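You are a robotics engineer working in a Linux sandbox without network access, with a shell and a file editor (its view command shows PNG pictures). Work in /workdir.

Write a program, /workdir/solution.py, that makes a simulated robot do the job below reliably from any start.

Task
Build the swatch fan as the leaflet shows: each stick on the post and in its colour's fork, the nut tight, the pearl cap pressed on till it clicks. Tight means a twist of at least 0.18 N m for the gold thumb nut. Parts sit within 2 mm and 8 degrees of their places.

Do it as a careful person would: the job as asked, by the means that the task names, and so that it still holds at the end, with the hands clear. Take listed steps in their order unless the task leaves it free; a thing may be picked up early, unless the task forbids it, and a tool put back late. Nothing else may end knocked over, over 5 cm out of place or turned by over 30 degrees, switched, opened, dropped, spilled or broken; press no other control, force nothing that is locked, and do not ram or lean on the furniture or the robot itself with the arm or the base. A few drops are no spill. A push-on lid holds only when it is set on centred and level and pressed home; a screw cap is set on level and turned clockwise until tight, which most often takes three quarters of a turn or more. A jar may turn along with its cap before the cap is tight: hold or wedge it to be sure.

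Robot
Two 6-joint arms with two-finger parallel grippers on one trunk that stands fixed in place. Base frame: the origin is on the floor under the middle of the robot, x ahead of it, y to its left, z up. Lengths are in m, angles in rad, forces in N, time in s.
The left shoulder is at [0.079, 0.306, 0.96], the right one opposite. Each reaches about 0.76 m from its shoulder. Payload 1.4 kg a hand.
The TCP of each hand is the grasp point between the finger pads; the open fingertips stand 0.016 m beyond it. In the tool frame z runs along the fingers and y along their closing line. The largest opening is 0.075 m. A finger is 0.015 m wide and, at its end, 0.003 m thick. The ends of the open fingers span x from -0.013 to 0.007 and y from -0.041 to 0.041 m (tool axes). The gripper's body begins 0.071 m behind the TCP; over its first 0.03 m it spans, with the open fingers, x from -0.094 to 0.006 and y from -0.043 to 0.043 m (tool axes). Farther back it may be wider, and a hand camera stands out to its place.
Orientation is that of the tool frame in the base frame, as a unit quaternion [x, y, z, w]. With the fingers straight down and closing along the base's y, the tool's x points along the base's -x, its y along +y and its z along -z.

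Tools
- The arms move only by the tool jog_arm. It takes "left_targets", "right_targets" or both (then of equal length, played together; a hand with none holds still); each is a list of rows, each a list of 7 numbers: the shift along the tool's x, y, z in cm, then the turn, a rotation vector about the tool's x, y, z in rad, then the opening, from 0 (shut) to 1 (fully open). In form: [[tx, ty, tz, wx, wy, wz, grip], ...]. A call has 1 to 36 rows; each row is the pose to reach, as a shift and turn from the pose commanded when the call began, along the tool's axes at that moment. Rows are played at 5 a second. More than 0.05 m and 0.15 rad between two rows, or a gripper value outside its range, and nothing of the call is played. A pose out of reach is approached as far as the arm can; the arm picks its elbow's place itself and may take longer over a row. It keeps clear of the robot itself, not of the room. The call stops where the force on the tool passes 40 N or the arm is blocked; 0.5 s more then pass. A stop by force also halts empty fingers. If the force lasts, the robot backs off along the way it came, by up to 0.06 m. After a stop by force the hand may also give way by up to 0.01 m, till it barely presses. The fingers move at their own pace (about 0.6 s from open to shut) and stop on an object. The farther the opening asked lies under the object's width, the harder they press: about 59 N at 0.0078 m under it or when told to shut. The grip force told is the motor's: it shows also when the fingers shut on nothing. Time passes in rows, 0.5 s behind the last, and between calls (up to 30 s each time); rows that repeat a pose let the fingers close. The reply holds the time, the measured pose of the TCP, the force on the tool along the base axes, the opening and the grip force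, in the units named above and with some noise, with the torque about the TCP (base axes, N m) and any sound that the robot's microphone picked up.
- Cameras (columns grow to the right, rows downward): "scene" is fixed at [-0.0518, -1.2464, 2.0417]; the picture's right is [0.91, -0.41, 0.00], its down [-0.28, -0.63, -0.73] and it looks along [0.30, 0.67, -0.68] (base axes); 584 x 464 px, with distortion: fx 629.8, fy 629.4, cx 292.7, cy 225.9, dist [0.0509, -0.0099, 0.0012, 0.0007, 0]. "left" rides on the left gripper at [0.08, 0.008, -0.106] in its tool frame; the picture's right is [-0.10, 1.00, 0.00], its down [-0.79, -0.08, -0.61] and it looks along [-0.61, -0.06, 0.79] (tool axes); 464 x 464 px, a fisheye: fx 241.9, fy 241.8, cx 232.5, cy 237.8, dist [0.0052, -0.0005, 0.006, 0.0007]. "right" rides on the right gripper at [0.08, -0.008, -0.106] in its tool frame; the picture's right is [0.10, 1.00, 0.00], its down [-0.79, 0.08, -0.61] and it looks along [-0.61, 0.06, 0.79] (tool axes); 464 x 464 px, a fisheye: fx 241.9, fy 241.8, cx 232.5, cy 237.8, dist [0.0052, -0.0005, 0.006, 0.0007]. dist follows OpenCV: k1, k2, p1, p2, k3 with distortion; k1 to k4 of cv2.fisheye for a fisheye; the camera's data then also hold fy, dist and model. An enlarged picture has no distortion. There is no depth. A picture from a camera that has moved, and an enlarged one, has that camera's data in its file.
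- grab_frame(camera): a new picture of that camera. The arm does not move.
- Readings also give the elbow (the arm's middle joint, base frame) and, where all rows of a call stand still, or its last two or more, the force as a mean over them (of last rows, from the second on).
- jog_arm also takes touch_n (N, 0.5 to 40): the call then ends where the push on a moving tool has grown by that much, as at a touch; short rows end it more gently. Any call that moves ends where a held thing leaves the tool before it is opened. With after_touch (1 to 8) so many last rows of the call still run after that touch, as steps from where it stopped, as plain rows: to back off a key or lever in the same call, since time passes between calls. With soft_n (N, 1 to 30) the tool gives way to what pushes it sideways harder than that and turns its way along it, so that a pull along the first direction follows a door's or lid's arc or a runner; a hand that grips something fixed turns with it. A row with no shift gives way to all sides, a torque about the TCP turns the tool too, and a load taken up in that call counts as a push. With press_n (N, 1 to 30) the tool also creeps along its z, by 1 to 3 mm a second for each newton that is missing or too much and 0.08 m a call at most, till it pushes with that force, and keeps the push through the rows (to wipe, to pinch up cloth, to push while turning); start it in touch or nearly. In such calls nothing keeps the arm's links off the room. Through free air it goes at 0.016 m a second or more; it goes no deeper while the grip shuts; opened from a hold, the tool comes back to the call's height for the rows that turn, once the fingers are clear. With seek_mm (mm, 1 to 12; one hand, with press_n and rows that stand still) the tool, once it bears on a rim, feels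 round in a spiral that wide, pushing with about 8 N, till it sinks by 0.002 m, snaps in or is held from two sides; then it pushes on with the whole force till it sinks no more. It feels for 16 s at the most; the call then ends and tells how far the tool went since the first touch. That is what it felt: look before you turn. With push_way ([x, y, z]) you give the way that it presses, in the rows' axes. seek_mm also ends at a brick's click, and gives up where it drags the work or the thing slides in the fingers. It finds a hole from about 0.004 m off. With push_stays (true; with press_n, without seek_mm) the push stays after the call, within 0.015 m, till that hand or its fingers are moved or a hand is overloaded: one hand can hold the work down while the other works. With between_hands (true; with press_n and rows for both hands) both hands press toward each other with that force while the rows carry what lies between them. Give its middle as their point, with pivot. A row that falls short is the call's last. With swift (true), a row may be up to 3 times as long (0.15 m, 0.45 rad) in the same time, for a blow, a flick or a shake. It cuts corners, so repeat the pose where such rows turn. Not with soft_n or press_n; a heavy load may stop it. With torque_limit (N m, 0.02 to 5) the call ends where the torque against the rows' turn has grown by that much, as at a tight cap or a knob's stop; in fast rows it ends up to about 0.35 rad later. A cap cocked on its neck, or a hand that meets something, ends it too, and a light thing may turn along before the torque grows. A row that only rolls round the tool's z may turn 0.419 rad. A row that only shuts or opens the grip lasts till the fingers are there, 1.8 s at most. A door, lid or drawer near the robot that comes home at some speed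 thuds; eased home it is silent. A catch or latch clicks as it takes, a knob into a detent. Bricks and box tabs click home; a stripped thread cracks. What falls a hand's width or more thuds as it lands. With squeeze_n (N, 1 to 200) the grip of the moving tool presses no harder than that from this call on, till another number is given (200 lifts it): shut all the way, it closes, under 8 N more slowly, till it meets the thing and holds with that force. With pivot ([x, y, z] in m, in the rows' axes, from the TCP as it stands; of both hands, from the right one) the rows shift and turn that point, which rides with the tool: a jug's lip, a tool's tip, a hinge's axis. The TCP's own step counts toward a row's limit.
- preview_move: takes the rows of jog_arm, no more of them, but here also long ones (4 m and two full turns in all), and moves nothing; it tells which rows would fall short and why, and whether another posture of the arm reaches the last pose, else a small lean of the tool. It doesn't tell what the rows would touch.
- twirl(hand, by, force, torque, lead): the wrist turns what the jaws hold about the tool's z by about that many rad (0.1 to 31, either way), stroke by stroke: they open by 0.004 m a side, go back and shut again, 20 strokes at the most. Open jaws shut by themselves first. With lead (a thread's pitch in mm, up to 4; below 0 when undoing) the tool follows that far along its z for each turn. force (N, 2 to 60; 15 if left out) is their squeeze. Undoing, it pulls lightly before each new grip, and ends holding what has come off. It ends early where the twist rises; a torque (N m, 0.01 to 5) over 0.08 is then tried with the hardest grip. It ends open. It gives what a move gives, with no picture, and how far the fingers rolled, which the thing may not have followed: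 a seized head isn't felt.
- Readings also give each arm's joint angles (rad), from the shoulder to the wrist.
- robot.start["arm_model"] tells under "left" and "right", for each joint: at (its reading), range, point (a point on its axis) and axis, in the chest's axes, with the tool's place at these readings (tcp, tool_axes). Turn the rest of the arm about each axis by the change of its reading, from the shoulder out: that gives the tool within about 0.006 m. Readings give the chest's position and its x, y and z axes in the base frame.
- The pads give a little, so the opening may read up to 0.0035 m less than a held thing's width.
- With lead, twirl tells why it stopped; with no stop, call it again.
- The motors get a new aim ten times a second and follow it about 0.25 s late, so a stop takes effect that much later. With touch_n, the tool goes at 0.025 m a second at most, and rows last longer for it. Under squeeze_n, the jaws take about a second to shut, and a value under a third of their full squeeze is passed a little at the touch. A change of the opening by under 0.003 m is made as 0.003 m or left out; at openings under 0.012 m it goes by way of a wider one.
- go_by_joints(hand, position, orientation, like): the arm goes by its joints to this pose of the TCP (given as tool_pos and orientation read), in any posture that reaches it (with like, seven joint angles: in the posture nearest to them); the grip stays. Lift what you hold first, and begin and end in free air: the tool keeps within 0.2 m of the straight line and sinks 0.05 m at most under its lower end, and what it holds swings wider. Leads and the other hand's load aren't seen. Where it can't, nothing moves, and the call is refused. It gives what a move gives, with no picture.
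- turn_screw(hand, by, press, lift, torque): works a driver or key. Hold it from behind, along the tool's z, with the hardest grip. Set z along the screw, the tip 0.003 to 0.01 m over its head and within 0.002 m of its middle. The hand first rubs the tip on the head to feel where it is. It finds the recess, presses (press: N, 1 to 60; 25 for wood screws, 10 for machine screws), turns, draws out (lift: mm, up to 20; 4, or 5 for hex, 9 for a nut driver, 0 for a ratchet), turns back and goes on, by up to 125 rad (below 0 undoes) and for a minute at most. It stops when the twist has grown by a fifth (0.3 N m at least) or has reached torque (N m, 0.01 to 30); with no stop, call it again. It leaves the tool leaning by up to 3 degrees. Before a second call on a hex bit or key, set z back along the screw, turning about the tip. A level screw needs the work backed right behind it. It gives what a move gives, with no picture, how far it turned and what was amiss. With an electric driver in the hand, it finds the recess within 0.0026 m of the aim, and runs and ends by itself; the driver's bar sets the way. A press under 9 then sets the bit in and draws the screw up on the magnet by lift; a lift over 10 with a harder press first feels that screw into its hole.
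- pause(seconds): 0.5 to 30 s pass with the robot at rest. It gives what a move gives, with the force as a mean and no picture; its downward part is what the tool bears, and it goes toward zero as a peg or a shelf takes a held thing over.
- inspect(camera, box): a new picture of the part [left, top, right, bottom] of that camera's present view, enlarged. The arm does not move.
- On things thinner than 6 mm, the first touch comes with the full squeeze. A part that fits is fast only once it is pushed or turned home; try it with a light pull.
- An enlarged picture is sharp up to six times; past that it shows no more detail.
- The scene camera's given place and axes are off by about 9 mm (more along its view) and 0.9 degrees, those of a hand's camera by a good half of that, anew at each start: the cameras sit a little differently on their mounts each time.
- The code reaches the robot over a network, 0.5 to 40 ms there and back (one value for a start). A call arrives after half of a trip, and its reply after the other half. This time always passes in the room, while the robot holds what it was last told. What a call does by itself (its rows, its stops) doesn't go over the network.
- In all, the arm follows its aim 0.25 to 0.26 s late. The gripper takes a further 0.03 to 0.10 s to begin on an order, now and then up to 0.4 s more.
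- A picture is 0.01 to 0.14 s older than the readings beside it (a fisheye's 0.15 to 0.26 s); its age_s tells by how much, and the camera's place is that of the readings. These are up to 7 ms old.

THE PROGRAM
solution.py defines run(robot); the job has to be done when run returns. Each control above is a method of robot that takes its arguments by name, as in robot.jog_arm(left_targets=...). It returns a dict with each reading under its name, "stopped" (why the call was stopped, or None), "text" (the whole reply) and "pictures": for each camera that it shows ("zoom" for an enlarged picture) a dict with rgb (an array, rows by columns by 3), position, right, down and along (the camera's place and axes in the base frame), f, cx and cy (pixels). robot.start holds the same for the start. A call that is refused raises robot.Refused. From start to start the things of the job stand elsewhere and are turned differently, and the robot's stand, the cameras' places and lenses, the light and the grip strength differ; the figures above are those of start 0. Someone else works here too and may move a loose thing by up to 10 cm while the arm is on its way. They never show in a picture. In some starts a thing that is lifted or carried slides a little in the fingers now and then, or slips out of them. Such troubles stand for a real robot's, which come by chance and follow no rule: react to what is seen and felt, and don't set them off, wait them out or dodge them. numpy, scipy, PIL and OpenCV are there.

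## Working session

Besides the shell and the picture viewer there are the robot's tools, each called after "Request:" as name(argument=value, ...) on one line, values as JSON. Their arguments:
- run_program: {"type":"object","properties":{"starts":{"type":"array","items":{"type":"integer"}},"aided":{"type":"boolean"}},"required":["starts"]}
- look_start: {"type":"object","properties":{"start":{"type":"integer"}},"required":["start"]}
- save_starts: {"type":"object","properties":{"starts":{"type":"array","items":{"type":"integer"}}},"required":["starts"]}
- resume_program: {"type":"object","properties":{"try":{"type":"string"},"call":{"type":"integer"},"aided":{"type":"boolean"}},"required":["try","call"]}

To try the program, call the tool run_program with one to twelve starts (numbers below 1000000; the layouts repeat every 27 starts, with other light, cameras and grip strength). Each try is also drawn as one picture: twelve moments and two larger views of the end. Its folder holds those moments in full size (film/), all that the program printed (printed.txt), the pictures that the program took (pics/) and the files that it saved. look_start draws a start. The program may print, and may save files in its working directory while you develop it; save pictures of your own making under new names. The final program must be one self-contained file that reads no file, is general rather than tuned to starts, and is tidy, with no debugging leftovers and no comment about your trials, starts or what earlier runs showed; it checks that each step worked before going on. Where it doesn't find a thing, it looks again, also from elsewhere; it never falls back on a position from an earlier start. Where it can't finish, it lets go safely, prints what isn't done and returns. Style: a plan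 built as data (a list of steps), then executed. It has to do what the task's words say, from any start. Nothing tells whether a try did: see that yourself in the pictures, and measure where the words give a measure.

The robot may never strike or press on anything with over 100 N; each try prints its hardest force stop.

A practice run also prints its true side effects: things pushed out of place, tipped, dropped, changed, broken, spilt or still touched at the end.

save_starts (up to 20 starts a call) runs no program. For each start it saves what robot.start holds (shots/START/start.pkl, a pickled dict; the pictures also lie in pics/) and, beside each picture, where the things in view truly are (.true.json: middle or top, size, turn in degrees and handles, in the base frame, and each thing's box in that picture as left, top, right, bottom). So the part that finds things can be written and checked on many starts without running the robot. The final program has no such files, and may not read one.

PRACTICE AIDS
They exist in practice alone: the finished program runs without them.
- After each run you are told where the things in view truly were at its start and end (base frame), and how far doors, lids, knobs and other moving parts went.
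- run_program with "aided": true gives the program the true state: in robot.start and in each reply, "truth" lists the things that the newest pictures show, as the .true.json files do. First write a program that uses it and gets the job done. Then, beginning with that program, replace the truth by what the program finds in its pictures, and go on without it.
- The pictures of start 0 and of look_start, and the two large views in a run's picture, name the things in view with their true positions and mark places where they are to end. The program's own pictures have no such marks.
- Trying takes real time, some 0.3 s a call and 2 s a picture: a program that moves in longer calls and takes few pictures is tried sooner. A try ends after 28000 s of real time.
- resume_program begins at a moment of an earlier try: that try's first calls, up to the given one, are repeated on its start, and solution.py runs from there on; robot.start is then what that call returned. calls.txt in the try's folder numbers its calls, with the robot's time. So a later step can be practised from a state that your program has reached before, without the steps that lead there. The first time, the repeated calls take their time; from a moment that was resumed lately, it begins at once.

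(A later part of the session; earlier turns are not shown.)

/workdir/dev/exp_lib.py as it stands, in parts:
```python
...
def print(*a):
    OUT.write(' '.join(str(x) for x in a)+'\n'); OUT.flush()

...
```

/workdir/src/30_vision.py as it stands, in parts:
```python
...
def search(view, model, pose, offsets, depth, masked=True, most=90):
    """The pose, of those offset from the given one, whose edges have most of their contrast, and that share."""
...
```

Request:
run_program(starts=[54,63,83,72,38,41,47,60,77,76,58,78], aided=true)

```text
start 54: the program ran to its end; ended at 564 s after 284 calls; force stops 0; side effects: none; picture: runs/028_start54/film.png
truly, at the start (base frame, m): swatch fan stand middle [0.516, -0.105, 0.778], turned 12.0 degrees; red swatch stick middle [0.53, 0.141, 0.762], turned -84.0 degrees; orange swatch stick middle [0.55, -0.352, 0.762], turned -88.0 degrees; yellow swatch stick middle [0.522, 0.221, 0.762], turned -84.0 degrees; green swatch stick middle [0.549, -0.312, 0.762], turned -88.0 degrees; teal swatch stick middle [0.534, 0.102, 0.762], turned -84.0 degrees; blue swatch stick middle [0.553, -0.432, 0.762], turned -88.0 degrees; purple swatch stick middle [0.518, 0.261, 0.762], turned -84.0 degrees; pink swatch stick middle [0.552, -0.392, 0.762], turned -88.0 degrees; white swatch stick middle [0.548, -0.272, 0.762], turned -88.0 degrees; black swatch stick middle [0.526, 0.181, 0.762], turned -84.0 degrees; hub cover middle [0.543, -0.4, 0.752], turned 86.0 degrees; gold thumb nut middle [0.445, -0.337, 0.754], turned 62.0 degrees; pearl cap middle [0.457, -0.415, 0.757], turned -88.0 degrees; door lever middle [0.089, 0.572, 1.021], turned to -0.0 degrees (shut 0.0, open 40.0); stick board middle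 [0.534, 0.182, 0.75], turned -84.0 degrees
truly, at the end (base frame, m): swatch fan stand middle [0.404, -0.035, 0.778], turned -135.0 degrees; red swatch stick middle [0.53, 0.141, 0.762], turned -84.0 degrees; orange swatch stick middle [0.55, -0.352, 0.762], turned -88.0 degrees; yellow swatch stick middle [0.522, 0.221, 0.762], turned -84.0 degrees; green swatch stick middle [0.549, -0.312, 0.762], turned -88.0 degrees; teal swatch stick middle [0.534, 0.102, 0.762], turned -84.0 degrees; blue swatch stick middle [0.553, -0.432, 0.762], turned -88.0 degrees; purple swatch stick middle [0.518, 0.261, 0.762], turned -84.0 degrees; pink swatch stick middle [0.552, -0.392, 0.762], turned -88.0 degrees; white swatch stick middle [0.548, -0.272, 0.762], turned -88.0 degrees; black swatch stick middle [0.526, 0.181, 0.762], turned -84.0 degrees; hub cover middle [0.543, -0.4, 0.752], turned 86.0 degrees; gold thumb nut middle [0.446, -0.336, 0.754], turned 63.0 degrees; pearl cap middle [0.457, -0.415, 0.757], turned -88.0 degrees; door lever middle [0.089, 0.572, 1.021], turned to -0.0 degrees (shut 0.0, open 40.0); nut and stick board middle [0.533, -0.353, 0.75], turned -88.0 degrees
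truly, parts that move: door lever turns from 0 (shut) to 40 (open) degrees: -0 at the start, -0 to -0 on the way, -0 at the end

start 63: the program ran to its end; ended at 658 s after 313 calls; force stops 0; side effects: none; picture: runs/028_start63/film.png
truly, at the start (base frame, m): swatch fan stand middle [0.482, -0.008, 0.778], turned 68.0 degrees; red swatch stick middle [0.556, 0.224, 0.762], turned -81.0 degrees; orange swatch stick middle [0.552, -0.301, 0.762], turned -94.0 degrees; yellow swatch stick middle [0.544, 0.303, 0.762], turned -81.0 degrees; green swatch stick middle [0.555, -0.261, 0.762], turned -94.0 degrees; teal swatch stick middle [0.562, 0.184, 0.762], turned -81.0 degrees; blue swatch stick middle [0.546, -0.38, 0.762], turned -94.0 degrees; purple swatch stick middle [0.538, 0.342, 0.762], turned -81.0 degrees; pink swatch stick middle [0.549, -0.34, 0.762], turned -94.0 degrees; white swatch stick middle [0.558, -0.221, 0.762], turned -94.0 degrees; black swatch stick middle [0.55, 0.263, 0.762], turned -81.0 degrees; hub cover middle [0.528, -0.388, 0.752], turned 75.0 degrees; gold thumb nut middle [0.436, -0.311, 0.754], turned -131.0 degrees; pearl cap middle [0.429, -0.381, 0.757], turned 83.0 degrees; stick board middle [0.558, 0.264, 0.75], turned -81.0 degrees; black powder jar middle [0.596, -0.54, 0.761], turned -90.0 degrees
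truly, at the end (base frame, m): swatch fan stand middle [0.399, -0.008, 0.778], turned 178.0 degrees; red swatch stick middle [0.556, 0.224, 0.762], turned -81.0 degrees; orange swatch stick middle [0.552, -0.301, 0.762], turned -94.0 degrees; yellow swatch stick middle [0.544, 0.303, 0.762], turned -81.0 degrees; green swatch stick middle [0.555, -0.261, 0.762], turned -94.0 degrees; teal swatch stick middle [0.562, 0.184, 0.762], turned -81.0 degrees; blue swatch stick middle [0.546, -0.38, 0.762], turned -94.0 degrees; purple swatch stick middle [0.538, 0.342, 0.762], turned -81.0 degrees; pink swatch stick middle [0.549, -0.34, 0.762], turned -94.0 degrees; white swatch stick middle [0.558, -0.221, 0.762], turned -94.0 degrees; black swatch stick middle [0.55, 0.263, 0.762], turned -81.0 degrees; hub cover middle [0.528, -0.388, 0.752], turned 75.0 degrees; gold thumb nut middle [0.437, -0.309, 0.754], turned -129.0 degrees; pearl cap middle [0.429, -0.381, 0.757], turned 83.0 degrees; nut and stick board middle [0.535, -0.299, 0.75], turned -94.0 degrees; stick board middle [0.558, 0.264, 0.75], turned -81.0 degrees
truly, parts that move: door lever turns from 0 (shut) to 40 (open) degrees: -0 at the start, -0 to -0 on the way, -0 at the end

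start 83: the program ran to its end; ended at 876 s after 392 calls; force stops 0; side effects: none; picture: runs/028_start83/film.png
truly, at the start (base frame, m): swatch fan stand middle [0.472, 0.044, 0.778], turned -161.0 degrees; red swatch stick middle [0.485, 0.269, 0.762], turned -96.0 degrees; orange swatch stick middle [0.526, -0.241, 0.762], turned -77.0 degrees; yellow swatch stick middle [0.493, 0.348, 0.762], turned -96.0 degrees; green swatch stick middle [0.517, -0.202, 0.762], turned -77.0 degrees; teal swatch stick middle [0.481, 0.229, 0.762], turned -96.0 degrees; blue swatch stick middle [0.544, -0.319, 0.762], turned -77.0 degrees; purple swatch stick middle [0.498, 0.388, 0.762], turned -96.0 degrees; pink swatch stick middle [0.535, -0.28, 0.762], turned -77.0 degrees; white swatch stick middle [0.508, -0.163, 0.762], turned -77.0 degrees; black swatch stick middle [0.489, 0.309, 0.762], turned -96.0 degrees; hub cover middle [0.447, -0.175, 0.752], turned -63.0 degrees; gold thumb nut middle [0.433, -0.263, 0.754], turned -77.0 degrees; pearl cap middle [0.447, -0.321, 0.757], turned -77.0 degrees; stick board middle [0.497, 0.308, 0.75], turned -96.0 degrees; black powder jar middle [0.596, -0.49, 0.761], turned -90.0 degrees
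truly, at the end (base frame, m): swatch fan stand middle [0.401, 0.003, 0.778], turned -155.0 degrees; red swatch stick middle [0.485, 0.269, 0.762], turned -96.0 degrees; orange swatch stick middle [0.526, -0.241, 0.762], turned -77.0 degrees; yellow swatch stick middle [0.493, 0.348, 0.762], turned -96.0 degrees; green swatch stick middle [0.517, -0.202, 0.762], turned -77.0 degrees; teal swatch stick middle [0.481, 0.229, 0.762], turned -96.0 degrees; blue swatch stick middle [0.544, -0.319, 0.762], turned -77.0 degrees; purple swatch stick middle [0.498, 0.388, 0.762], turned -96.0 degrees; pink swatch stick middle [0.537, -0.279, 0.762], turned -75.0 degrees; white swatch stick middle [0.508, -0.163, 0.762], turned -77.0 degrees; black swatch stick middle [0.489, 0.309, 0.762], turned -96.0 degrees; hub cover middle [0.447, -0.175, 0.752], turned -63.0 degrees; gold thumb nut middle [0.451, -0.289, 0.754], turned -72.0 degrees; pearl cap middle [0.447, -0.321, 0.757], turned -77.0 degrees; stick board middle [0.497, 0.308, 0.75], turned -96.0 degrees; nut and stick board middle [0.51, -0.245, 0.75], turned -77.0 degrees
truly, parts that move: door lever turns from 0 (shut) to 40 (open) degrees: -0 at the start, -0 to -0 on the way, -0 at the end

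start 72: the program ran to its end; ended at 646 s after 311 calls; force stops 0; side effects: none; picture: runs/028_start72/film.png
truly, at the start (base frame, m): swatch fan stand middle [0.464, -0.059, 0.778], turned 85.0 degrees; red swatch stick middle [0.432, 0.162, 0.762], turned -117.0 degrees; orange swatch stick middle [0.519, -0.345, 0.762], turned -104.0 degrees; yellow swatch stick middle [0.468, 0.233, 0.762], turned -117.0 degrees; green swatch stick middle [0.529, -0.306, 0.762], turned -104.0 degrees; teal swatch stick middle [0.415, 0.126, 0.762], turned -117.0 degrees; blue swatch stick middle [0.5, -0.423, 0.762], turned -104.0 degrees; purple swatch stick middle [0.486, 0.269, 0.762], turned -117.0 degrees; pink swatch stick middle [0.509, -0.384, 0.762], turned -104.0 degrees; white swatch stick middle [0.538, -0.267, 0.762], turned -104.0 degrees; black swatch stick middle [0.45, 0.198, 0.762], turned -117.0 degrees; hub cover middle [0.358, -0.257, 0.744], turned -159.0 degrees; gold thumb nut middle [0.427, -0.322, 0.754], turned -104.0 degrees; pearl cap middle [0.404, -0.403, 0.757], turned -127.0 degrees; stick board middle [0.458, 0.194, 0.75], turned -117.0 degrees; nut and stick board middle [0.502, -0.341, 0.75], turned -104.0 degrees
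truly, at the end (base frame, m): swatch fan stand middle [0.384, -0.022, 0.778], turned 175.0 degrees; red swatch stick middle [0.432, 0.162, 0.762], turned -117.0 degrees; orange swatch stick middle [0.519, -0.345, 0.762], turned -104.0 degrees; yellow swatch stick middle [0.468, 0.233, 0.762], turned -117.0 degrees; green swatch stick middle [0.529, -0.306, 0.762], turned -104.0 degrees; teal swatch stick middle [0.415, 0.126, 0.762], turned -117.0 degrees; blue swatch stick middle [0.5, -0.423, 0.762], turned -104.0 degrees; purple swatch stick middle [0.486, 0.269, 0.762], turned -117.0 degrees; pink swatch stick middle [0.509, -0.384, 0.762], turned -104.0 degrees; white swatch stick middle [0.538, -0.267, 0.762], turned -104.0 degrees; black swatch stick middle [0.45, 0.198, 0.762], turned -117.0 degrees; hub cover middle [0.358, -0.257, 0.744], turned -159.0 degrees; gold thumb nut middle [0.429, -0.323, 0.754], turned -105.0 degrees; pearl cap middle [0.404, -0.403, 0.757], turned -127.0 degrees; nut and stick board middle [0.502, -0.341, 0.75], turned -104.0 degrees; stick board middle [0.458, 0.194, 0.75], turned -117.0 degrees
truly, parts that move: door lever turns from 0 (shut) to 40 (open) degrees: -0 at the start, -0 to -0 on the way, -0 at the end

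start 38: the program ran to its end; ended at 585 s after 286 calls; force stops 0; side effects: none; picture: runs/028_start38/film.png
truly, at the start (base frame, m): swatch fan stand middle [0.463, 0.03, 0.778], turned -176.0 degrees; red swatch stick middle [0.461, 0.274, 0.762], turned -90.0 degrees; orange swatch stick middle [0.46, -0.225, 0.762], turned -74.0 degrees; yellow swatch stick middle [0.461, 0.354, 0.762], turned -90.0 degrees; green swatch stick middle [0.449, -0.186, 0.762], turned -74.0 degrees; teal swatch stick middle [0.462, 0.234, 0.762], turned -90.0 degrees; blue swatch stick middle [0.482, -0.302, 0.762], turned -74.0 degrees; purple swatch stick middle [0.461, 0.394, 0.762], turned -90.0 degrees; pink swatch stick middle [0.471, -0.263, 0.762], turned -74.0 degrees; white swatch stick middle [0.439, -0.148, 0.762], turned -74.0 degrees; black swatch stick middle [0.461, 0.314, 0.762], turned -90.0 degrees; hub cover middle [0.406, -0.347, 0.751], turned -108.0 degrees; gold thumb nut middle [0.369, -0.25, 0.754], turned -74.0 degrees; pearl cap middle [0.383, -0.294, 0.757], turned 98.0 degrees; nut and stick board middle [0.444, -0.229, 0.75], turned -74.0 degrees; stick board middle [0.469, 0.314, 0.75], turned -90.0 degrees
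truly, at the end (base frame, m): swatch fan stand middle [0.383, 0.002, 0.778], turned -176.0 degrees; red swatch stick middle [0.461, 0.274, 0.762], turned -90.0 degrees; orange swatch stick middle [0.46, -0.225, 0.762], turned -74.0 degrees; yellow swatch stick middle [0.461, 0.354, 0.762], turned -90.0 degrees; green swatch stick middle [0.449, -0.186, 0.762], turned -74.0 degrees; teal swatch stick middle [0.462, 0.234, 0.762], turned -90.0 degrees; blue swatch stick middle [0.482, -0.302, 0.762], turned -74.0 degrees; purple swatch stick middle [0.461, 0.394, 0.762], turned -90.0 degrees; pink swatch stick middle [0.471, -0.263, 0.762], turned -74.0 degrees; white swatch stick middle [0.439, -0.148, 0.762], turned -74.0 degrees; black swatch stick middle [0.461, 0.314, 0.762], turned -90.0 degrees; hub cover middle [0.406, -0.347, 0.751], turned -108.0 degrees; gold thumb nut middle [0.369, -0.248, 0.754], turned -75.0 degrees; pearl cap middle [0.383, -0.294, 0.757], turned 98.0 degrees; stick board middle [0.469, 0.314, 0.75], turned -90.0 degrees; nut and stick board middle [0.444, -0.229, 0.75], turned -74.0 degrees

start 41: the program ran to its end; ended at 746 s after 343 calls; force stops 0; side effects: none; picture: runs/028_start41/film.png
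truly, at the start (base frame, m): swatch fan stand middle [0.533, 0.024, 0.778], turned 10.0 degrees; red swatch stick middle [0.517, 0.271, 0.762], turned -58.0 degrees; orange swatch stick middle [0.528, -0.245, 0.762], turned -90.0 degrees; yellow swatch stick middle [0.475, 0.339, 0.762], turned -58.0 degrees; green swatch stick middle [0.528, -0.205, 0.762], turned -90.0 degrees; teal swatch stick middle [0.538, 0.237, 0.762], turned -58.0 degrees; blue swatch stick middle [0.528, -0.325, 0.762], turned -90.0 degrees; purple swatch stick middle [0.454, 0.374, 0.762], turned -58.0 degrees; pink swatch stick middle [0.528, -0.285, 0.762], turned -90.0 degrees; white swatch stick middle [0.528, -0.165, 0.762], turned -90.0 degrees; black swatch stick middle [0.496, 0.305, 0.762], turned -58.0 degrees; hub cover middle [0.516, -0.159, 0.752], turned 153.0 degrees; gold thumb nut middle [0.418, -0.257, 0.754], turned -123.0 degrees; pearl cap middle [0.626, -0.316, 0.748], turned 131.0 degrees; door lever middle [0.088, 0.672, 1.021], turned to -0.0 degrees (shut 0.0, open 40.0); stick board middle [0.503, 0.31, 0.75], turned -58.0 degrees
truly, at the end (base frame, m): swatch fan stand middle [0.403, 0.002, 0.778], turned -123.0 degrees; red swatch stick middle [0.517, 0.271, 0.762], turned -58.0 degrees; orange swatch stick middle [0.528, -0.245, 0.762], turned -90.0 degrees; yellow swatch stick middle [0.475, 0.339, 0.762], turned -58.0 degrees; green swatch stick middle [0.528, -0.205, 0.762], turned -90.0 degrees; teal swatch stick middle [0.538, 0.237, 0.762], turned -58.0 degrees; blue swatch stick middle [0.528, -0.325, 0.762], turned -90.0 degrees; purple swatch stick middle [0.454, 0.374, 0.762], turned -58.0 degrees; pink swatch stick middle [0.528, -0.285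, 0.762], turned -90.0 degrees; white swatch stick middle [0.528, -0.165, 0.762], turned -90.0 degrees; black swatch stick middle [0.496, 0.305, 0.762], turned -58.0 degrees; hub cover middle [0.516, -0.159, 0.752], turned 153.0 degrees; gold thumb nut middle [0.419, -0.256, 0.754], turned -126.0 degrees; pearl cap middle [0.626, -0.316, 0.748], turned 131.0 degrees; stick board middle [0.503, 0.31, 0.75], turned -58.0 degrees; nut and stick board middle [0.511, -0.245, 0.75], turned -90.0 degrees
truly, parts that move: door lever turns from 0 (shut) to 40 (open) degrees: -0 at the start, -0 to -0 on the way, -0 at the end

start 47: the program ran to its end; ended at 777 s after 355 calls; force stops 0; side effects: none; picture: runs/028_start47/film.png
truly, at the start (base frame, m): swatch fan stand middle [0.487, -0.065, 0.778], turned -34.0 degrees; red swatch stick middle [0.469, 0.164, 0.762], turned -82.0 degrees; orange swatch stick middle [0.582, -0.375, 0.762], turned -126.0 degrees; yellow swatch stick middle [0.457, 0.243, 0.762], turned -82.0 degrees; green swatch stick middle [0.606, -0.343, 0.762], turned -126.0 degrees; teal swatch stick middle [0.475, 0.125, 0.762], turned -82.0 degrees; blue swatch stick middle [0.535, -0.439, 0.762], turned -126.0 degrees; purple swatch stick middle [0.451, 0.283, 0.762], turned -82.0 degrees; pink swatch stick middle [0.559, -0.407, 0.762], turned -126.0 degrees; white swatch stick middle [0.63, -0.31, 0.762], turned -126.0 degrees; black swatch stick middle [0.463, 0.204, 0.762], turned -82.0 degrees; hub cover middle [0.538, -0.241, 0.752], turned -92.0 degrees; gold thumb nut middle [0.506, -0.318, 0.754], turned -126.0 degrees; pearl cap middle [0.417, -0.333, 0.748], turned 0.0 degrees; door lever middle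 [0.089, 0.572, 1.021], turned to -0.0 degrees (shut 0.0, open 40.0); stick board middle [0.471, 0.205, 0.75], turned -82.0 degrees
truly, at the end (base frame, m): swatch fan stand middle [0.398, -0.03, 0.778], turned -134.0 degrees; red swatch stick middle [0.469, 0.164, 0.762], turned -82.0 degrees; orange swatch stick middle [0.582, -0.375, 0.762], turned -126.0 degrees; yellow swatch stick middle [0.457, 0.243, 0.762], turned -82.0 degrees; green swatch stick middle [0.606, -0.343, 0.762], turned -126.0 degrees; teal swatch stick middle [0.475, 0.125, 0.762], turned -82.0 degrees; blue swatch stick middle [0.535, -0.439, 0.762], turned -126.0 degrees; purple swatch stick middle [0.451, 0.283, 0.762], turned -82.0 degrees; pink swatch stick middle [0.559, -0.407, 0.762], turned -126.0 degrees; white swatch stick middle [0.63, -0.31, 0.762], turned -126.0 degrees; black swatch stick middle [0.463, 0.204, 0.762], turned -82.0 degrees; hub cover middle [0.538, -0.241, 0.752], turned -92.0 degrees; gold thumb nut middle [0.504, -0.317, 0.754], turned -114.0 degrees; pearl cap middle [0.417, -0.333, 0.748], turned 0.0 degrees; door lever middle [0.089, 0.572, 1.021], turned to -0.0 degrees (shut 0.0, open 40.0); nut and stick board middle [0.568, -0.365, 0.75], turned -126.0 degrees
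truly, parts that move: door lever turns from 0 (shut) to 40 (open) degrees: -0 at the start, -0 to -0 on the way, -0 at the end

start 60: the program ran to its end; ended at 514 s after 259 calls; force stops 0; side effects: none; picture: runs/028_start60/film.png
truly, at the start (base frame, m): swatch fan stand middle [0.412, -0.019, 0.778], turned -104.0 degrees; red swatch stick middle [0.442, 0.196, 0.762], turned -91.0 degrees; orange swatch stick middle [0.469, -0.268, 0.762], turned -92.0 degrees; yellow swatch stick middle [0.443, 0.276, 0.762], turned -91.0 degrees; green swatch stick middle [0.47, -0.228, 0.762], turned -92.0 degrees; teal swatch stick middle [0.442, 0.156, 0.762], turned -91.0 degrees; blue swatch stick middle [0.466, -0.347, 0.762], turned -92.0 degrees; purple swatch stick middle [0.444, 0.316, 0.762], turned -91.0 degrees; pink swatch stick middle [0.467, -0.307, 0.762], turned -92.0 degrees; white swatch stick middle [0.471, -0.188, 0.762], turned -92.0 degrees; black swatch stick middle [0.443, 0.236, 0.762], turned -91.0 degrees; hub cover middle [0.376, -0.204, 0.752], turned -92.0 degrees; gold thumb nut middle [0.374, -0.264, 0.754], turned -92.0 degrees; pearl cap middle [0.372, -0.324, 0.757], turned -92.0 degrees; nut and stick board middle [0.452, -0.267, 0.75], turned -92.0 degrees; stick board middle [0.451, 0.236, 0.75], turned -91.0 degrees
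truly, at the end (base frame, m): swatch fan stand middle [0.387, -0.006, 0.778], turned -130.0 degrees; red swatch stick middle [0.442, 0.196, 0.762], turned -91.0 degrees; orange swatch stick middle [0.469, -0.268, 0.762], turned -92.0 degrees; yellow swatch stick middle [0.443, 0.276, 0.762], turned -91.0 degrees; green swatch stick middle [0.47, -0.228, 0.762], turned -92.0 degrees; teal swatch stick middle [0.442, 0.156, 0.762], turned -91.0 degrees; blue swatch stick middle [0.466, -0.347, 0.762], turned -92.0 degrees; purple swatch stick middle [0.444, 0.316, 0.762], turned -91.0 degrees; pink swatch stick middle [0.467, -0.307, 0.762], turned -92.0 degrees; white swatch stick middle [0.471, -0.188, 0.762], turned -92.0 degrees; black swatch stick middle [0.443, 0.236, 0.762], turned -91.0 degrees; hub cover middle [0.376, -0.204, 0.752], turned -92.0 degrees; gold thumb nut middle [0.374, -0.264, 0.754], turned -94.0 degrees; pearl cap middle [0.372, -0.324, 0.757], turned -92.0 degrees; stick board middle [0.451, 0.236, 0.75], turned -91.0 degrees; nut and stick board middle [0.452, -0.267, 0.75], turned -92.0 degrees

start 77: the program ran to its end; ended at 627 s after 303 calls; force stops 0; side effects: none; picture: runs/028_start77/film.png
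truly, at the start (base frame, m): swatch fan stand middle [0.467, -0.007, 0.778], turned 5.0 degrees; red swatch stick middle [0.455, 0.259, 0.762], turned -102.0 degrees; orange swatch stick middle [0.539, -0.262, 0.762], turned -98.0 degrees; yellow swatch stick middle [0.472, 0.337, 0.762], turned -102.0 degrees; green swatch stick middle [0.544, -0.222, 0.762], turned -98.0 degrees; teal swatch stick middle [0.447, 0.22, 0.762], turned -102.0 degrees; blue swatch stick middle [0.528, -0.341, 0.762], turned -98.0 degrees; purple swatch stick middle [0.48, 0.377, 0.762], turned -102.0 degrees; pink swatch stick middle [0.533, -0.302, 0.762], turned -98.0 degrees; white swatch stick middle [0.549, -0.183, 0.762], turned -98.0 degrees; black swatch stick middle [0.464, 0.298, 0.762], turned -102.0 degrees; hub cover middle [0.479, -0.163, 0.752], turned 158.0 degrees; gold thumb nut middle [0.444, -0.249, 0.754], turned -98.0 degrees; pearl cap middle [0.436, -0.309, 0.757], turned -98.0 degrees; nut and stick board middle [0.522, -0.26, 0.75], turned -98.0 degrees; stick board middle [0.471, 0.297, 0.75], turned -102.0 degrees
truly, at the end (base frame, m): swatch fan stand middle [0.396, 0.007, 0.778], turned -134.0 degrees; red swatch stick middle [0.455, 0.259, 0.762], turned -102.0 degrees; orange swatch stick middle [0.539, -0.262, 0.762], turned -98.0 degrees; yellow swatch stick middle [0.472, 0.337, 0.762], turned -102.0 degrees; green swatch stick middle [0.544, -0.222, 0.762], turned -98.0 degrees; teal swatch stick middle [0.447, 0.22, 0.762], turned -102.0 degrees; blue swatch stick middle [0.528, -0.341, 0.762], turned -98.0 degrees; purple swatch stick middle [0.48, 0.377, 0.762], turned -102.0 degrees; pink swatch stick middle [0.533, -0.302, 0.762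], turned -98.0 degrees; white swatch stick middle [0.549, -0.183, 0.762], turned -98.0 degrees; black swatch stick middle [0.464, 0.298, 0.762], turned -102.0 degrees; hub cover middle [0.479, -0.163, 0.752], turned 158.0 degrees; gold thumb nut middle [0.445, -0.248, 0.754], turned -92.0 degrees; pearl cap middle [0.436, -0.309, 0.757], turned -98.0 degrees; stick board middle [0.471, 0.297, 0.75], turned -102.0 degrees; black powder jar middle [0.546, -0.49, 0.761], turned -90.0 degrees
truly, parts that move: door lever turns from 0 (shut) to 40 (open) degrees: -0 at the start, -0 to -0 on the way, -0 at the end

start 76: the program ran to its end; ended at 486 s after 257 calls; force stops 0; side effects: none; picture: runs/028_start76/film.png
truly, at the start (base frame, m): swatch fan stand middle [0.514, 0.112, 0.778], turned -80.0 degrees; red swatch stick middle [0.478, 0.312, 0.762], turned -95.0 degrees; orange swatch stick middle [0.514, -0.217, 0.762], turned -89.0 degrees; yellow swatch stick middle [0.485, 0.392, 0.762], turned -95.0 degrees; green swatch stick middle [0.514, -0.177, 0.762], turned -89.0 degrees; teal swatch stick middle [0.475, 0.272, 0.762], turned -95.0 degrees; blue swatch stick middle [0.515, -0.297, 0.762], turned -89.0 degrees; purple swatch stick middle [0.488, 0.431, 0.762], turned -95.0 degrees; pink swatch stick middle [0.514, -0.257, 0.762], turned -89.0 degrees; white swatch stick middle [0.513, -0.137, 0.762], turned -89.0 degrees; black swatch stick middle [0.482, 0.352, 0.762], turned -95.0 degrees; hub cover middle [0.539, -0.086, 0.744], turned -1.0 degrees; gold thumb nut middle [0.417, -0.251, 0.754], turned -115.0 degrees; pearl cap middle [0.45, -0.088, 0.749], turned 73.0 degrees; stick board middle [0.49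, 0.351, 0.75], turned -95.0 degrees; purple powder jar middle [0.596, -0.505, 0.761], turned -90.0 degrees
truly, at the end (base frame, m): swatch fan stand middle [0.403, 0.051, 0.778], turned -123.0 degrees; red swatch stick middle [0.478, 0.312, 0.762], turned -95.0 degrees; orange swatch stick middle [0.514, -0.217, 0.762], turned -89.0 degrees; yellow swatch stick middle [0.485, 0.392, 0.762], turned -95.0 degrees; green swatch stick middle [0.514, -0.177, 0.762], turned -90.0 degrees; teal swatch stick middle [0.475, 0.272, 0.762], turned -95.0 degrees; blue swatch stick middle [0.515, -0.297, 0.762], turned -90.0 degrees; purple swatch stick middle [0.488, 0.431, 0.762], turned -95.0 degrees; pink swatch stick middle [0.514, -0.257, 0.762], turned -90.0 degrees; white swatch stick middle [0.513, -0.137, 0.762], turned -90.0 degrees; black swatch stick middle [0.482, 0.352, 0.762], turned -95.0 degrees; hub cover middle [0.539, -0.086, 0.744], turned -1.0 degrees; gold thumb nut middle [0.419, -0.249, 0.754], turned -115.0 degrees; pearl cap middle [0.45, -0.088, 0.749], turned 73.0 degrees; stick board middle [0.49, 0.351, 0.75], turned -95.0 degrees; nut and stick board middle [0.497, -0.217, 0.75], turned -90.0 degrees
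truly, parts that move: door lever turns from 0 (shut) to 40 (open) degrees: -0 at the start, -0 to -0 on the way, -0 at the end

start 58: the program ran to its end; ended at 442 s after 234 calls; force stops 0; side effects: none; picture: runs/028_start58/film.png
truly, at the start (base frame, m): swatch fan stand middle [0.477, 0.146, 0.778], turned 73.0 degrees; red swatch stick middle [0.516, 0.37, 0.762], turned -85.0 degrees; orange swatch stick middle [0.577, -0.193, 0.762], turned -107.0 degrees; yellow swatch stick middle [0.509, 0.45, 0.762], turned -85.0 degrees; green swatch stick middle [0.589, -0.155, 0.762], turned -107.0 degrees; teal swatch stick middle [0.52, 0.331, 0.762], turned -85.0 degrees; blue swatch stick middle [0.553, -0.27, 0.762], turned -107.0 degrees; purple swatch stick middle [0.505, 0.49, 0.762], turned -85.0 degrees; pink swatch stick middle [0.565, -0.231, 0.762], turned -107.0 degrees; white swatch stick middle [0.601, -0.117, 0.762], turned -107.0 degrees; black swatch stick middle [0.513, 0.41, 0.762], turned -85.0 degrees; hub cover middle [0.565, -0.221, 0.752], turned 143.0 degrees; gold thumb nut middle [0.473, -0.148, 0.754], turned -88.0 degrees; pearl cap middle [0.407, -0.202, 0.749], turned -9.0 degrees; purple powder jar middle [0.596, -0.455, 0.761], turned -90.0 degrees; black powder jar middle [0.596, -0.39, 0.761], turned -90.0 degrees
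truly, at the end (base frame, m): swatch fan stand middle [0.399, 0.03, 0.778], turned -174.0 degrees; red swatch stick middle [0.516, 0.37, 0.762], turned -85.0 degrees; orange swatch stick middle [0.577, -0.193, 0.762], turned -107.0 degrees; yellow swatch stick middle [0.509, 0.45, 0.762], turned -85.0 degrees; green swatch stick middle [0.589, -0.155, 0.762], turned -107.0 degrees; teal swatch stick middle [0.52, 0.331, 0.762], turned -85.0 degrees; blue swatch stick middle [0.553, -0.27, 0.762], turned -107.0 degrees; purple swatch stick middle [0.505, 0.49, 0.762], turned -85.0 degrees; pink swatch stick middle [0.565, -0.231, 0.762], turned -107.0 degrees; white swatch stick middle [0.6, -0.117, 0.762], turned -107.0 degrees; black swatch stick middle [0.513, 0.41, 0.762], turned -85.0 degrees; hub cover middle [0.565, -0.221, 0.752], turned 143.0 degrees; gold thumb nut middle [0.471, -0.148, 0.754], turned -85.0 degrees; pearl cap middle [0.407, -0.202, 0.749], turned -9.0 degrees; stick board middle [0.521, 0.411, 0.75], turned -85.0 degrees; black powder jar middle [0.596, -0.39, 0.761], turned -90.0 degrees
truly, parts that move: door lever turns from 0 (shut) to 40 (open) degrees: -0 at the start, -0 to -0 on the way, -0 at the end

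start 78: the program ran to its end; ended at 452 s after 239 calls; force stops 0; side effects: none; picture: runs/028_start78/film.png
truly, at the start (base frame, m): swatch fan stand middle [0.487, -0.056, 0.778], turned -29.0 degrees; red swatch stick middle [0.455, 0.174, 0.762], turned -79.0 degrees; orange swatch stick middle [0.532, -0.339, 0.762], turned -68.0 degrees; yellow swatch stick middle [0.44, 0.253, 0.762], turned -79.0 degrees; green swatch stick middle [0.518, -0.302, 0.762], turned -68.0 degrees; teal swatch stick middle [0.462, 0.135, 0.762], turned -79.0 degrees; blue swatch stick middle [0.562, -0.413, 0.762], turned -68.0 degrees; purple swatch stick middle [0.432, 0.292, 0.762], turned -79.0 degrees; pink swatch stick middle [0.547, -0.376, 0.762], turned -68.0 degrees; white swatch stick middle [0.503, -0.265, 0.762], turned -68.0 degrees; black swatch stick middle [0.447, 0.214, 0.762], turned -79.0 degrees; hub cover middle [0.422, -0.318, 0.752], turned -68.0 degrees; gold thumb nut middle [0.444, -0.398, 0.754], turned -41.0 degrees; pearl cap middle [0.466, -0.43, 0.757], turned -68.0 degrees; stick board middle [0.455, 0.215, 0.75], turned -79.0 degrees; nut and stick board middle [0.516, -0.345, 0.75], turned -68.0 degrees
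truly, at the end (base frame, m): swatch fan stand middle [0.405, -0.024, 0.778], turned -132.0 degrees; red swatch stick middle [0.455, 0.174, 0.762], turned -79.0 degrees; orange swatch stick middle [0.532, -0.339, 0.762], turned -68.0 degrees; yellow swatch stick middle [0.44, 0.253, 0.762], turned -79.0 degrees; green swatch stick middle [0.518, -0.302, 0.762], turned -68.0 degrees; teal swatch stick middle [0.462, 0.135, 0.762], turned -79.0 degrees; blue swatch stick middle [0.562, -0.413, 0.762], turned -68.0 degrees; purple swatch stick middle [0.432, 0.292, 0.762], turned -79.0 degrees; pink swatch stick middle [0.547, -0.376, 0.762], turned -68.0 degrees; white swatch stick middle [0.503, -0.265, 0.762], turned -68.0 degrees; black swatch stick middle [0.447, 0.214, 0.762], turned -79.0 degrees; hub cover middle [0.422, -0.318, 0.752], turned -68.0 degrees; gold thumb nut middle [0.446, -0.397, 0.754], turned -41.0 degrees; pearl cap middle [0.466, -0.43, 0.757], turned -68.0 degrees; nut and stick board middle [0.516, -0.345, 0.75], turned -68.0 degrees; stick board middle [0.455, 0.215, 0.75], turned -79.0 degrees
truly, parts that move: door lever turns from 0 (shut) to 40 (open) degrees: -0 at the start, -0 to -0 on the way, -0 at the end
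```

```bash
cd /workdir; grep -h TROUBLE runs/028_*/out.txt; cat > dev/u6.py <<'E'
import re,glob,numpy as np
np.set_printoptions(precision=2,suppress=True,linewidth=200)
land={}; S={}
for d in sorted(glob.glob('/workdir/runs/028_*')):
    for l in open(d+'/out.txt'):
        m=re.search(r'LAND (\S+) \[(.*?)\] \[(.*?)\] \[(.*?)\] \[(.*?)\]',l)
        if m: land.setdefault(m[1],{}).setdefault(d[-2:],[]).append([np.array(m[k].split(),float) for k in(2,3,4,5)])
        m=re.search(r'SEARCH (\S+) (\S+) (\d+) (\d+) bias \[(.*?)\] end \[(.*?)\] moved (\S+) tilt (\S+)',l)
        if m: S.setdefault(m[1],[]).append((d[-2:],m[2]=='True',int(m[3]),int(m[4]),float(m[7]),float(m[8]),np.array(m[6].split(),float)))
for a,r in land.items():
    A=np.array([x for v in r.values() for x in v]); W=np.concatenate([np.array(v)-np.mean(v,0) for v in r.values()])*(1.5**.5)
    print('amp',a,len(A),'pre',A[:,0].mean(0),A[:,0].std(0),'| read',A[:,1].mean(0),A[:,1].std(0),'| seen',A[:,2].mean(0),A[:,2].std(0),'within',W[:,2].std(0),'F',A[:,3].mean(0))
for m,r in S.items():
    print(m,len(r),'ok',sum(x[1] for x in r),'steps',sorted(x[2] for x in r if x[1]),'time',np.median([x[3] for x in r]),'moved',np.percentile([x[4] for x in r],[50,90,100]),'tilt',max(x[5] for x in r),'fails',[x[0] for x in r if not x[1]])
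    print('   hole at',np.mean([x[6] for x in r if x[1]],0),np.std([x[6] for x in r if x[1]],0))
E
python dev/u6.py; grep -h '>>' runs/028_start54/out.txt runs/028_start83/out.txt | cut -c1-400 | tail -12
```

```text
amp 0 36 pre [-0.44  0.29 79.78] [0.98 0.95 1.75] | read [ 0.08 -0.52 75.12] [0.85 0.91 1.7 ] | seen [-0.01 -0.28 75.47] [0.87 0.97 1.75] within [0.88 0.89 1.06] F [-0.09  0.18  1.58]
amp 0.5 36 pre [ 0.09  0.14 79.69] [0.83 0.94 1.46] | read [ 0.29 -0.41 75.55] [0.74 0.76 1.4 ] | seen [ 0.2  -0.17 75.68] [0.67 0.79 1.53] within [0.58 0.7  0.18] F [-0.22  0.16  1.13]
amp 0.8 36 pre [ 0.11 -0.17 80.46] [0.88 0.68 1.22] | read [ 0.14 -0.48 75.49] [0.88 0.73 1.42] | seen [-0.09 -0.28 75.73] [0.73 0.75 1.54] within [0.78 0.63 0.19] F [0.21 0.4  1.13]
amp 1.2 36 pre [ 0.12  0.22 80.23] [0.82 0.67 1.05] | read [ 0.01 -0.69 75.5 ] [0.82 0.82 1.35] | seen [-0.16 -0.72 75.71] [0.75 0.94 1.48] within [0.77 0.67 0.23] F [-0.03  0.25  0.85]
peck 36 ok 29 steps [1, 1, 1, 1, 1, 1, 1, 1, 1, 1, 1, 2, 2, 2, 2, 2, 2, 2, 2, 3, 3, 3, 3, 3, 8, 11, 13, 15, 15] time 12.0 moved [0.53 1.24 1.54] tilt 0.2913 fails ['38', '41', '47', '47', '47', '77', '83']
   hole at [-0.33  0.21 70.55] [1.2  1.25 1.92]
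sweep3 36 ok 33 steps [1, 1, 1, 1, 1, 1, 1, 1, 2, 2, 2, 2, 2, 2, 3, 3, 3, 4, 4, 4, 4, 4, 4, 5, 8, 8, 10, 10, 11, 11, 13, 16, 16] time 13.0 moved [0.5  1.1  2.18] tilt 0.2913 fails ['83', '83', '83']
   hole at [ 0.    0.   70.12] [1.24 1.76 1.79]
sweep5 36 ok 32 steps [1, 1, 1, 1, 1, 1, 1, 1, 1, 1, 1, 1, 1, 1, 1, 1, 2, 2, 2, 3, 3, 4, 4, 6, 8, 10, 11, 11, 11, 13, 16, 16] time 9.5 moved [0.46 1.2  1.69] tilt 0.2913 fails ['72', '83', '83', '83']
   hole at [-0.11 -0.25 70.2 ] [1.13 1.5  1.89]
seek 36 ok 16 steps [1, 1, 1, 1, 1, 1, 1, 1, 1, 1, 1, 1, 1, 1, 1, 1] time 19.0 moved [0.47 1.19 1.61] tilt 0.2913 fails ['38', '38', '38', '41', '47', '47', '54', '54', '54', '63', '63', '72', '72', '72', '77', '78', '78', '83', '83', '83']
   hole at [ 0.01 -0.85 68.1 ] [1.04 1.59 8.1 ]
[258/88]    >> jog_arm  the right tool went since the first touch: [0.0003, -0.0006, 0.0001]
[266/91]    >> jog_arm  the right tool went since the first touch: [0.0003, -0.0006, 0.0001]
[274/94]    >> jog_arm  the right tool went since the first touch: [-0.0001, -0.0006, 0.0001]
[366/93]    >> jog_arm  the right tool went since the first touch: [0.0001, -0.0006, 0.0001]
[374/96]    >> jog_arm  the right tool went since the first touch: [0.0002, -0.0006, 0.0001]
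[382/99]    >> jog_arm  the right tool went since the first touch: [0.0001, -0.0006, 0.0001]
```

```bash
cd /workdir; for s in 83 47; do grep -E 'LAND|SEARCH|held|stand ' runs/028_start$s/out.txt | grep -v ' stand 0' | cut -c1-620 | awk '/LAND/{c++; if(c>5)next} 1' | grep -v 'seek' | awk '/held/{h++; if(h>3)next} 1'; done
```

```text
[38/18] stand off [-71.17 -43.63] 0
[55/20] stand off [ 2.  -2.6] -6
[55/20] DONE bring the stand within reach
[92/38]     held 0.9137 [-0.06  0.57 13.27] [-0.    0.01 -1.  ] was [ 0.57  0.   12.74]
[95/39]     held 0.8819 [-0.2   0.33 13.5 ] [-0.01  0.01 -1.  ] was [ 0.42  0.54 12.61]
[100/42] LAND 0 [ 0.27  0.81 78.35] [ 0.34  0.22 77.18] [-0.14  0.87 77.31] [-1.1 -0.7  2.2]
[104/44] LAND 0.5 [-0.05  0.44 78.63] [-0.46 -0.4  77.14] [-0.15  0.2  77.34] [-1.  -0.5  1.3]
[108/46] LAND 0.8 [-0.25 -0.41 80.5 ] [ 0.22 -0.7  77.44] [ 0.25  0.23 77.34] [2.7 1.5 3.1]
[112/48] LAND 1.2 [ 0.45  0.93 80.07] [-1.28 -0.78 77.34] [-0.82 -0.85 77.66] [-2.9 -1.3  2.1]
[116/50] LAND 0 [-1.93 -0.08 79.75] [-0.23 -1.83 77.32] [-0.31 -1.96 77.73] [-0.7 -0.9  0.4]
[147/66]     held 0.9151 [-0.14  0.23 13.57] [-0.01  0.01 -1.  ] was [ 0.43  0.28 12.63]
[180/67] SEARCH peck False 16 94 bias [ 1.06 -0.57  0.  ] end [-1.38  0.32 77.75] moved 0.3719 tilt 0.2798 TR [[0.7, -1.4, 77.2], [-0.2, 0.7, 77.2], [1.2, -0.3, 77.3], [-0.5, 0.2, 77.1], [-0.1, 0.4, 77.2], [0.1, -0.4, 77.3], [-0.7, 0.0, 77.1], [0.6, -0.3, 77.2], [-0.2, 0.3, 77.1], [-0.8, 0.4, 77.4], [0.9, -0.6, 77.1], [0.6, 0.4, 77.1], [-0.6, 0.8, 77.1], [0.5, 0.1, 77.2], [0.1, -2.3, 77.7], [-0.4, 0.6, 77.1]]
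[203/70] SEARCH sweep3 False 17 46 bias [-0.09 -1.2   0.  ] end [-0.55 -0.12 77.65] moved 1.099 tilt 0.2798 TR [[0.2, -0.8, 77.4], [0.9, -1.7, 77.7], [-0.5, -1.1, 77.1], [1.1, -2.5, 77.8], [0.2, -0.7, 77.3], [-0.6, -2.7, 77.6], [1.5, -2.0, 77.5], [-0.4, -1.7, 77.9], [0.7, -2.4, 77.6], [0.4, -0.9, 77.7], [-2.1, -3.3, 77.2], [1.2, -2.1, 77.8], [-1.8, 0.4, 77.0], [3.0, -4.5, 77.3], [1.4, 0.9, 77.9], [-1.5, -4.9, 77.4], [3.8, -0.7, 77.8]]
[226/73] SEARCH sweep5 False 17 47 bias [1.19 0.17 0.  ] end [ 1.23  0.36 77.76] moved 1.046 tilt 0.2798 TR [[0.9, -0.8, 77.8], [0.6, -1.2, 78.0], [-0.3, -1.5, 77.6], [0.2, -1.7, 77.7], [-0.4, -1.2, 77.4], [-0.1, -2.2, 77.4], [1.6, -2.4, 77.8], [-0.4, -2.3, 77.5], [0.7, -3.9, 78.1], [1.0, -2.2, 77.6], [-0.1, -3.2, 77.7], [2.2, -0.4, 77.4], [-0.0, -1.6, 77.8], [0.7, -4.2, 77.6], [0.3, -0.9, 77.6], [-0.9, -2.1, 76.8], [2.3, -0.6, 78.0]]
[237/76] SEARCH peck True 3 18 bias [-1.19 -0.13  0.  ] end [-2.67  1.09 67.61] moved 0.4931 tilt 0.2798 TR [[-0.2, -0.7, 77.3], [1.0, -0.6, 77.4], [-0.8, 1.7, 67.8]]
[260/79] SEARCH sweep3 False 17 46 bias [0.81 0.88 0.  ] end [-0.2   2.32 77.53] moved 1.222 tilt 0.2798 TR [[0.9, -0.5, 77.5], [0.9, -1.7, 77.5], [-0.9, -1.9, 77.9], [0.2, -2.0, 77.6], [-0.2, -1.1, 77.9], [-0.8, -1.8, 77.7], [1.3, -0.9, 77.6], [-1.2, -0.3, 77.2], [0.6, -3.0, 77.5], [0.2, -0.6, 77.5], [-0.3, -4.6, 77.5], [2.1, -2.2, 77.8], [-1.3, -1.4, 77.7], [2.1, -4.2, 77.8], [2.1, 1.3, 77.6], [-0.8, -5.6, 77.2], [4.6, 0.0, 77.4]]
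[283/82] SEARCH sweep5 False 17 46 bias [ 1.19 -0.16  0.  ] end [ 1.37  0.09 77.46] moved 1.211 tilt 0.2798 TR [[-0.1, 0.9, 76.7], [0.0, -0.7, 77.5], [-0.4, -0.9, 77.3], [0.8, -2.3, 77.5], [0.5, -1.5, 77.3], [-0.0, -2.2, 77.7], [2.1, -1.5, 77.5], [-0.6, -1.8, 76.9], [2.4, -3.7, 77.6], [1.4, -1.7, 77.6], [0.1, -2.8, 77.0], [1.3, -2.7, 77.4], [-0.3, -1.5, 77.5], [2.3, -3.6, 77.2], [1.1, -1.0, 77.8], [-1.5, -3.5, 77.7], [2.8, -1.6, 78.1]]
[314/85] SEARCH peck True 13 76 bias [ 0.57 -1.06  0.  ] end [-2.42  1.66 66.59] moved 0.5195 tilt 0.2798 TR [[0.4, 0.6, 77.1], [1.1, -0.0, 77.3], [-0.8, -0.9, 77.3], [-0.2, -0.2, 77.4], [0.9, -0.6, 77.7], [0.2, 0.2, 77.4], [1.2, 0.1, 77.2], [1.7, 1.3, 77.8], [-0.5, -0.2, 77.4], [-0.3, -0.4, 77.3], [-0.3, -0.0, 77.3], [0.5, -0.2, 77.3], [-1.9, 1.1, 66.5]]
[337/88] SEARCH sweep3 False 17 47 bias [0.77 0.92 0.  ] end [ 0.13  3.01 77.81] moved 2.179 tilt 0.2798 TR [[1.0, 0.5, 77.4], [1.7, -1.0, 78.1], [0.6, -1.5, 77.8], [1.2, -2.2, 77.8], [1.5, -1.2, 77.7], [0.2, -1.7, 77.3], [3.2, -1.0, 78.2], [0.6, -1.4, 77.7], [2.0, -3.0, 77.7], [1.1, -0.0, 78.2], [-0.3, -2.7, 77.3], [4.6, -1.2, 78.0], [-1.3, -2.1, 78.1], [1.2, -5.4, 78.1], [2.0, 1.4, 77.7], [-0.4, -5.0, 78.0], [4.9, -0.9, 77.8]]
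[360/91] SEARCH sweep5 False 17 47 bias [ 0.17 -1.19  0.  ] end [ 1.7  -1.33 77.75] moved 1.688 tilt 0.2798 TR [[1.3, -1.0, 77.9], [0.5, -1.8, 78.0], [0.4, -1.3, 77.3], [1.1, -2.3, 77.5], [0.5, -1.6, 77.7], [0.4, -2.2, 77.3], [1.7, -2.1, 77.9], [0.3, -2.0, 77.5], [2.5, -1.9, 77.4], [1.3, -1.5, 77.7], [-0.2, -3.4, 77.9], [2.9, -1.0, 78.1], [-0.1, -2.0, 77.8], [2.2, -1.9, 77.4], [1.0, -0.5, 77.8], [-0.3, -5.0, 77.6], [3.5, -2.8, 78.3]]
[44/20] stand off [-81.53  33.95] -98
[63/22] stand off [-1.4  -2.21] -9
[83/24] stand off [ 4.6  -0.05] 2
[83/24] DONE bring the stand within reach
[108/36]     held 0.9658 [ 0.87 -0.16 13.9 ] [-0.01  0.   -1.  ] was [ 1.48  0.   12.68]
[111/37]     held 0.8985 [ 0.83 -0.14 13.74] [-0.01 -0.   -1.  ] was [ 1.61 -0.22 12.79]
[116/40] LAND 0 [-0.85 -0.18 78.66] [-0.22 -0.26 75.85] [-0.79 -0.61 76.94] [-0.3 -1.5  3. ]
[120/42] LAND 0.5 [ 0.97  0.23 79.26] [ 1.83 -0.38 77.09] [ 0.74 -0.02 77.08] [1.  1.4 1.3]
[124/44] LAND 0.8 [ 0.98  0.82 79.64] [ 1.08 -0.64 76.91] [ 0.3  -0.75 77.28] [ 0.6 -0.3  1.9]
[128/46] LAND 1.2 [ 0.73 -0.14 80.53] [-0.02 -0.91 76.96] [ 0.4  -0.67 77.25] [0.9 1.  1.8]
[132/48] LAND 0 [ 0.86  0.13 82.  ] [ 0.5  -0.36 77.22] [ 0.61  0.24 77.22] [-0.7  1.1  2.9]
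[163/64]     held 0.9401 [ 1.16  0.05 13.9 ] [-0.01 -0.   -1.  ] was [ 1.51 -0.2  12.72]
[196/65] SEARCH peck False 16 93 bias [-0.8   0.89  0.  ] end [-2.98  1.21 76.94] moved 0.6952 tilt 0.07205 TR [[-0.2, -0.7, 77.2], [-0.5, -0.0, 77.2], [0.5, -0.2, 77.1], [-0.1, 0.0, 77.4], [0.9, -1.4, 77.0], [0.6, -0.4, 77.1], [-0.9, 0.3, 77.1], [-0.0, 0.6, 77.0], [0.9, -1.4, 77.1], [-1.1, -0.0, 77.0], [0.3, -0.2, 77.1], [-0.8, 0.3, 77.1], [-1.4, 0.6, 77.1], [1.0, -0.6, 77.2], [1.3, 1.3, 77.4], [0.2, -0.3, 77.1]]
[206/68] SEARCH sweep3 True 4 13 bias [0.84 0.85 0.  ] end [-0.75 -2.38 68.33] moved 0.1452 tilt 0.07205 TR [[-0.7, -0.9, 76.6], [1.2, -1.4, 77.3], [-1.0, -2.1, 77.2], [-0.7, -3.4, 73.1]]
[213/71] SEARCH sweep5 True 1 6 bias [ 0.88 -0.82  0.  ] end [-0.73 -1.89 68.31] moved 0.7389 tilt 0.07205 TR [[0.4, -0.4, 73.8]]
[250/74] SEARCH peck False 16 93 bias [-1.08  0.52  0.  ] end [-1.87  2.38 76.81] moved 1.54 tilt 0.07205 TR [[-0.9, -0.2, 76.5], [-0.6, -0.8, 76.7], [0.5, -1.9, 76.7], [1.0, -1.4, 76.9], [-0.8, 1.5, 76.9], [0.7, -0.2, 76.7], [0.1, -0.9, 76.8], [-0.1, -0.8, 77.4], [0.3, -0.5, 77.0], [0.6, -0.4, 76.8], [-0.3, 1.2, 76.6], [-0.1, 0.4, 76.9], [-0.8, 0.5, 76.7], [0.4, -0.2, 76.9], [0.5, -0.6, 76.8], [0.1, 0.2, 76.6]]
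[257/77] SEARCH sweep3 True 1 6 bias [ 0.25 -1.17  0.  ] end [-0.51 -2.61 69.72] moved 0.2832 tilt 0.07205 TR [[-0.4, -1.2, 73.7]]
[269/80] SEARCH sweep5 True 6 18 bias [0.89 0.81 0.  ] end [-1.02 -1.16 66.44] moved 0.417 tilt 0.07205 TR [[0.6, -1.9, 77.3], [0.5, -1.5, 77.3], [-0.4, -1.8, 77.5], [-0.2, -2.1, 77.3], [-0.4, -1.5, 77.7], [-1.3, -3.2, 70.1]]
[306/83] SEARCH peck False 16 93 bias [ 1.12 -0.44  0.  ] end [-1.3   1.97 76.82] moved 0.3474 tilt 0.07205 TR [[0.1, -2.0, 76.6], [0.5, -0.1, 76.4], [-0.3, 0.6, 76.4], [0.1, -0.6, 76.6], [1.2, -0.5, 76.4], [0.5, -0.4, 76.4], [0.2, -0.8, 76.3], [1.0, -0.5, 76.4], [-0.6, 1.1, 76.5], [-1.5, 0.1, 76.7], [0.3, -0.1, 76.5], [-0.3, -0.8, 76.6], [-0.6, 0.7, 76.6], [1.3, -0.1, 76.6], [0.8, -0.2, 76.4], [-0.5, 1.8, 76.4]]
[313/86] SEARCH sweep3 True 1 6 bias [-0.83 -0.86  0.  ] end [-0.33 -2.28 68.69] moved 0.08765 tilt 0.07205 TR [[0.6, -1.2, 72.4]]
[323/89] SEARCH sweep5 True 4 13 bias [-1.17 -0.27  0.  ] end [ 0.68 -2.69 70.52] moved 0.4077 tilt 0.07205 TR [[1.3, -1.0, 76.8], [1.3, -1.7, 76.9], [1.0, -2.0, 76.9], [0.8, -2.9, 69.9]]
```

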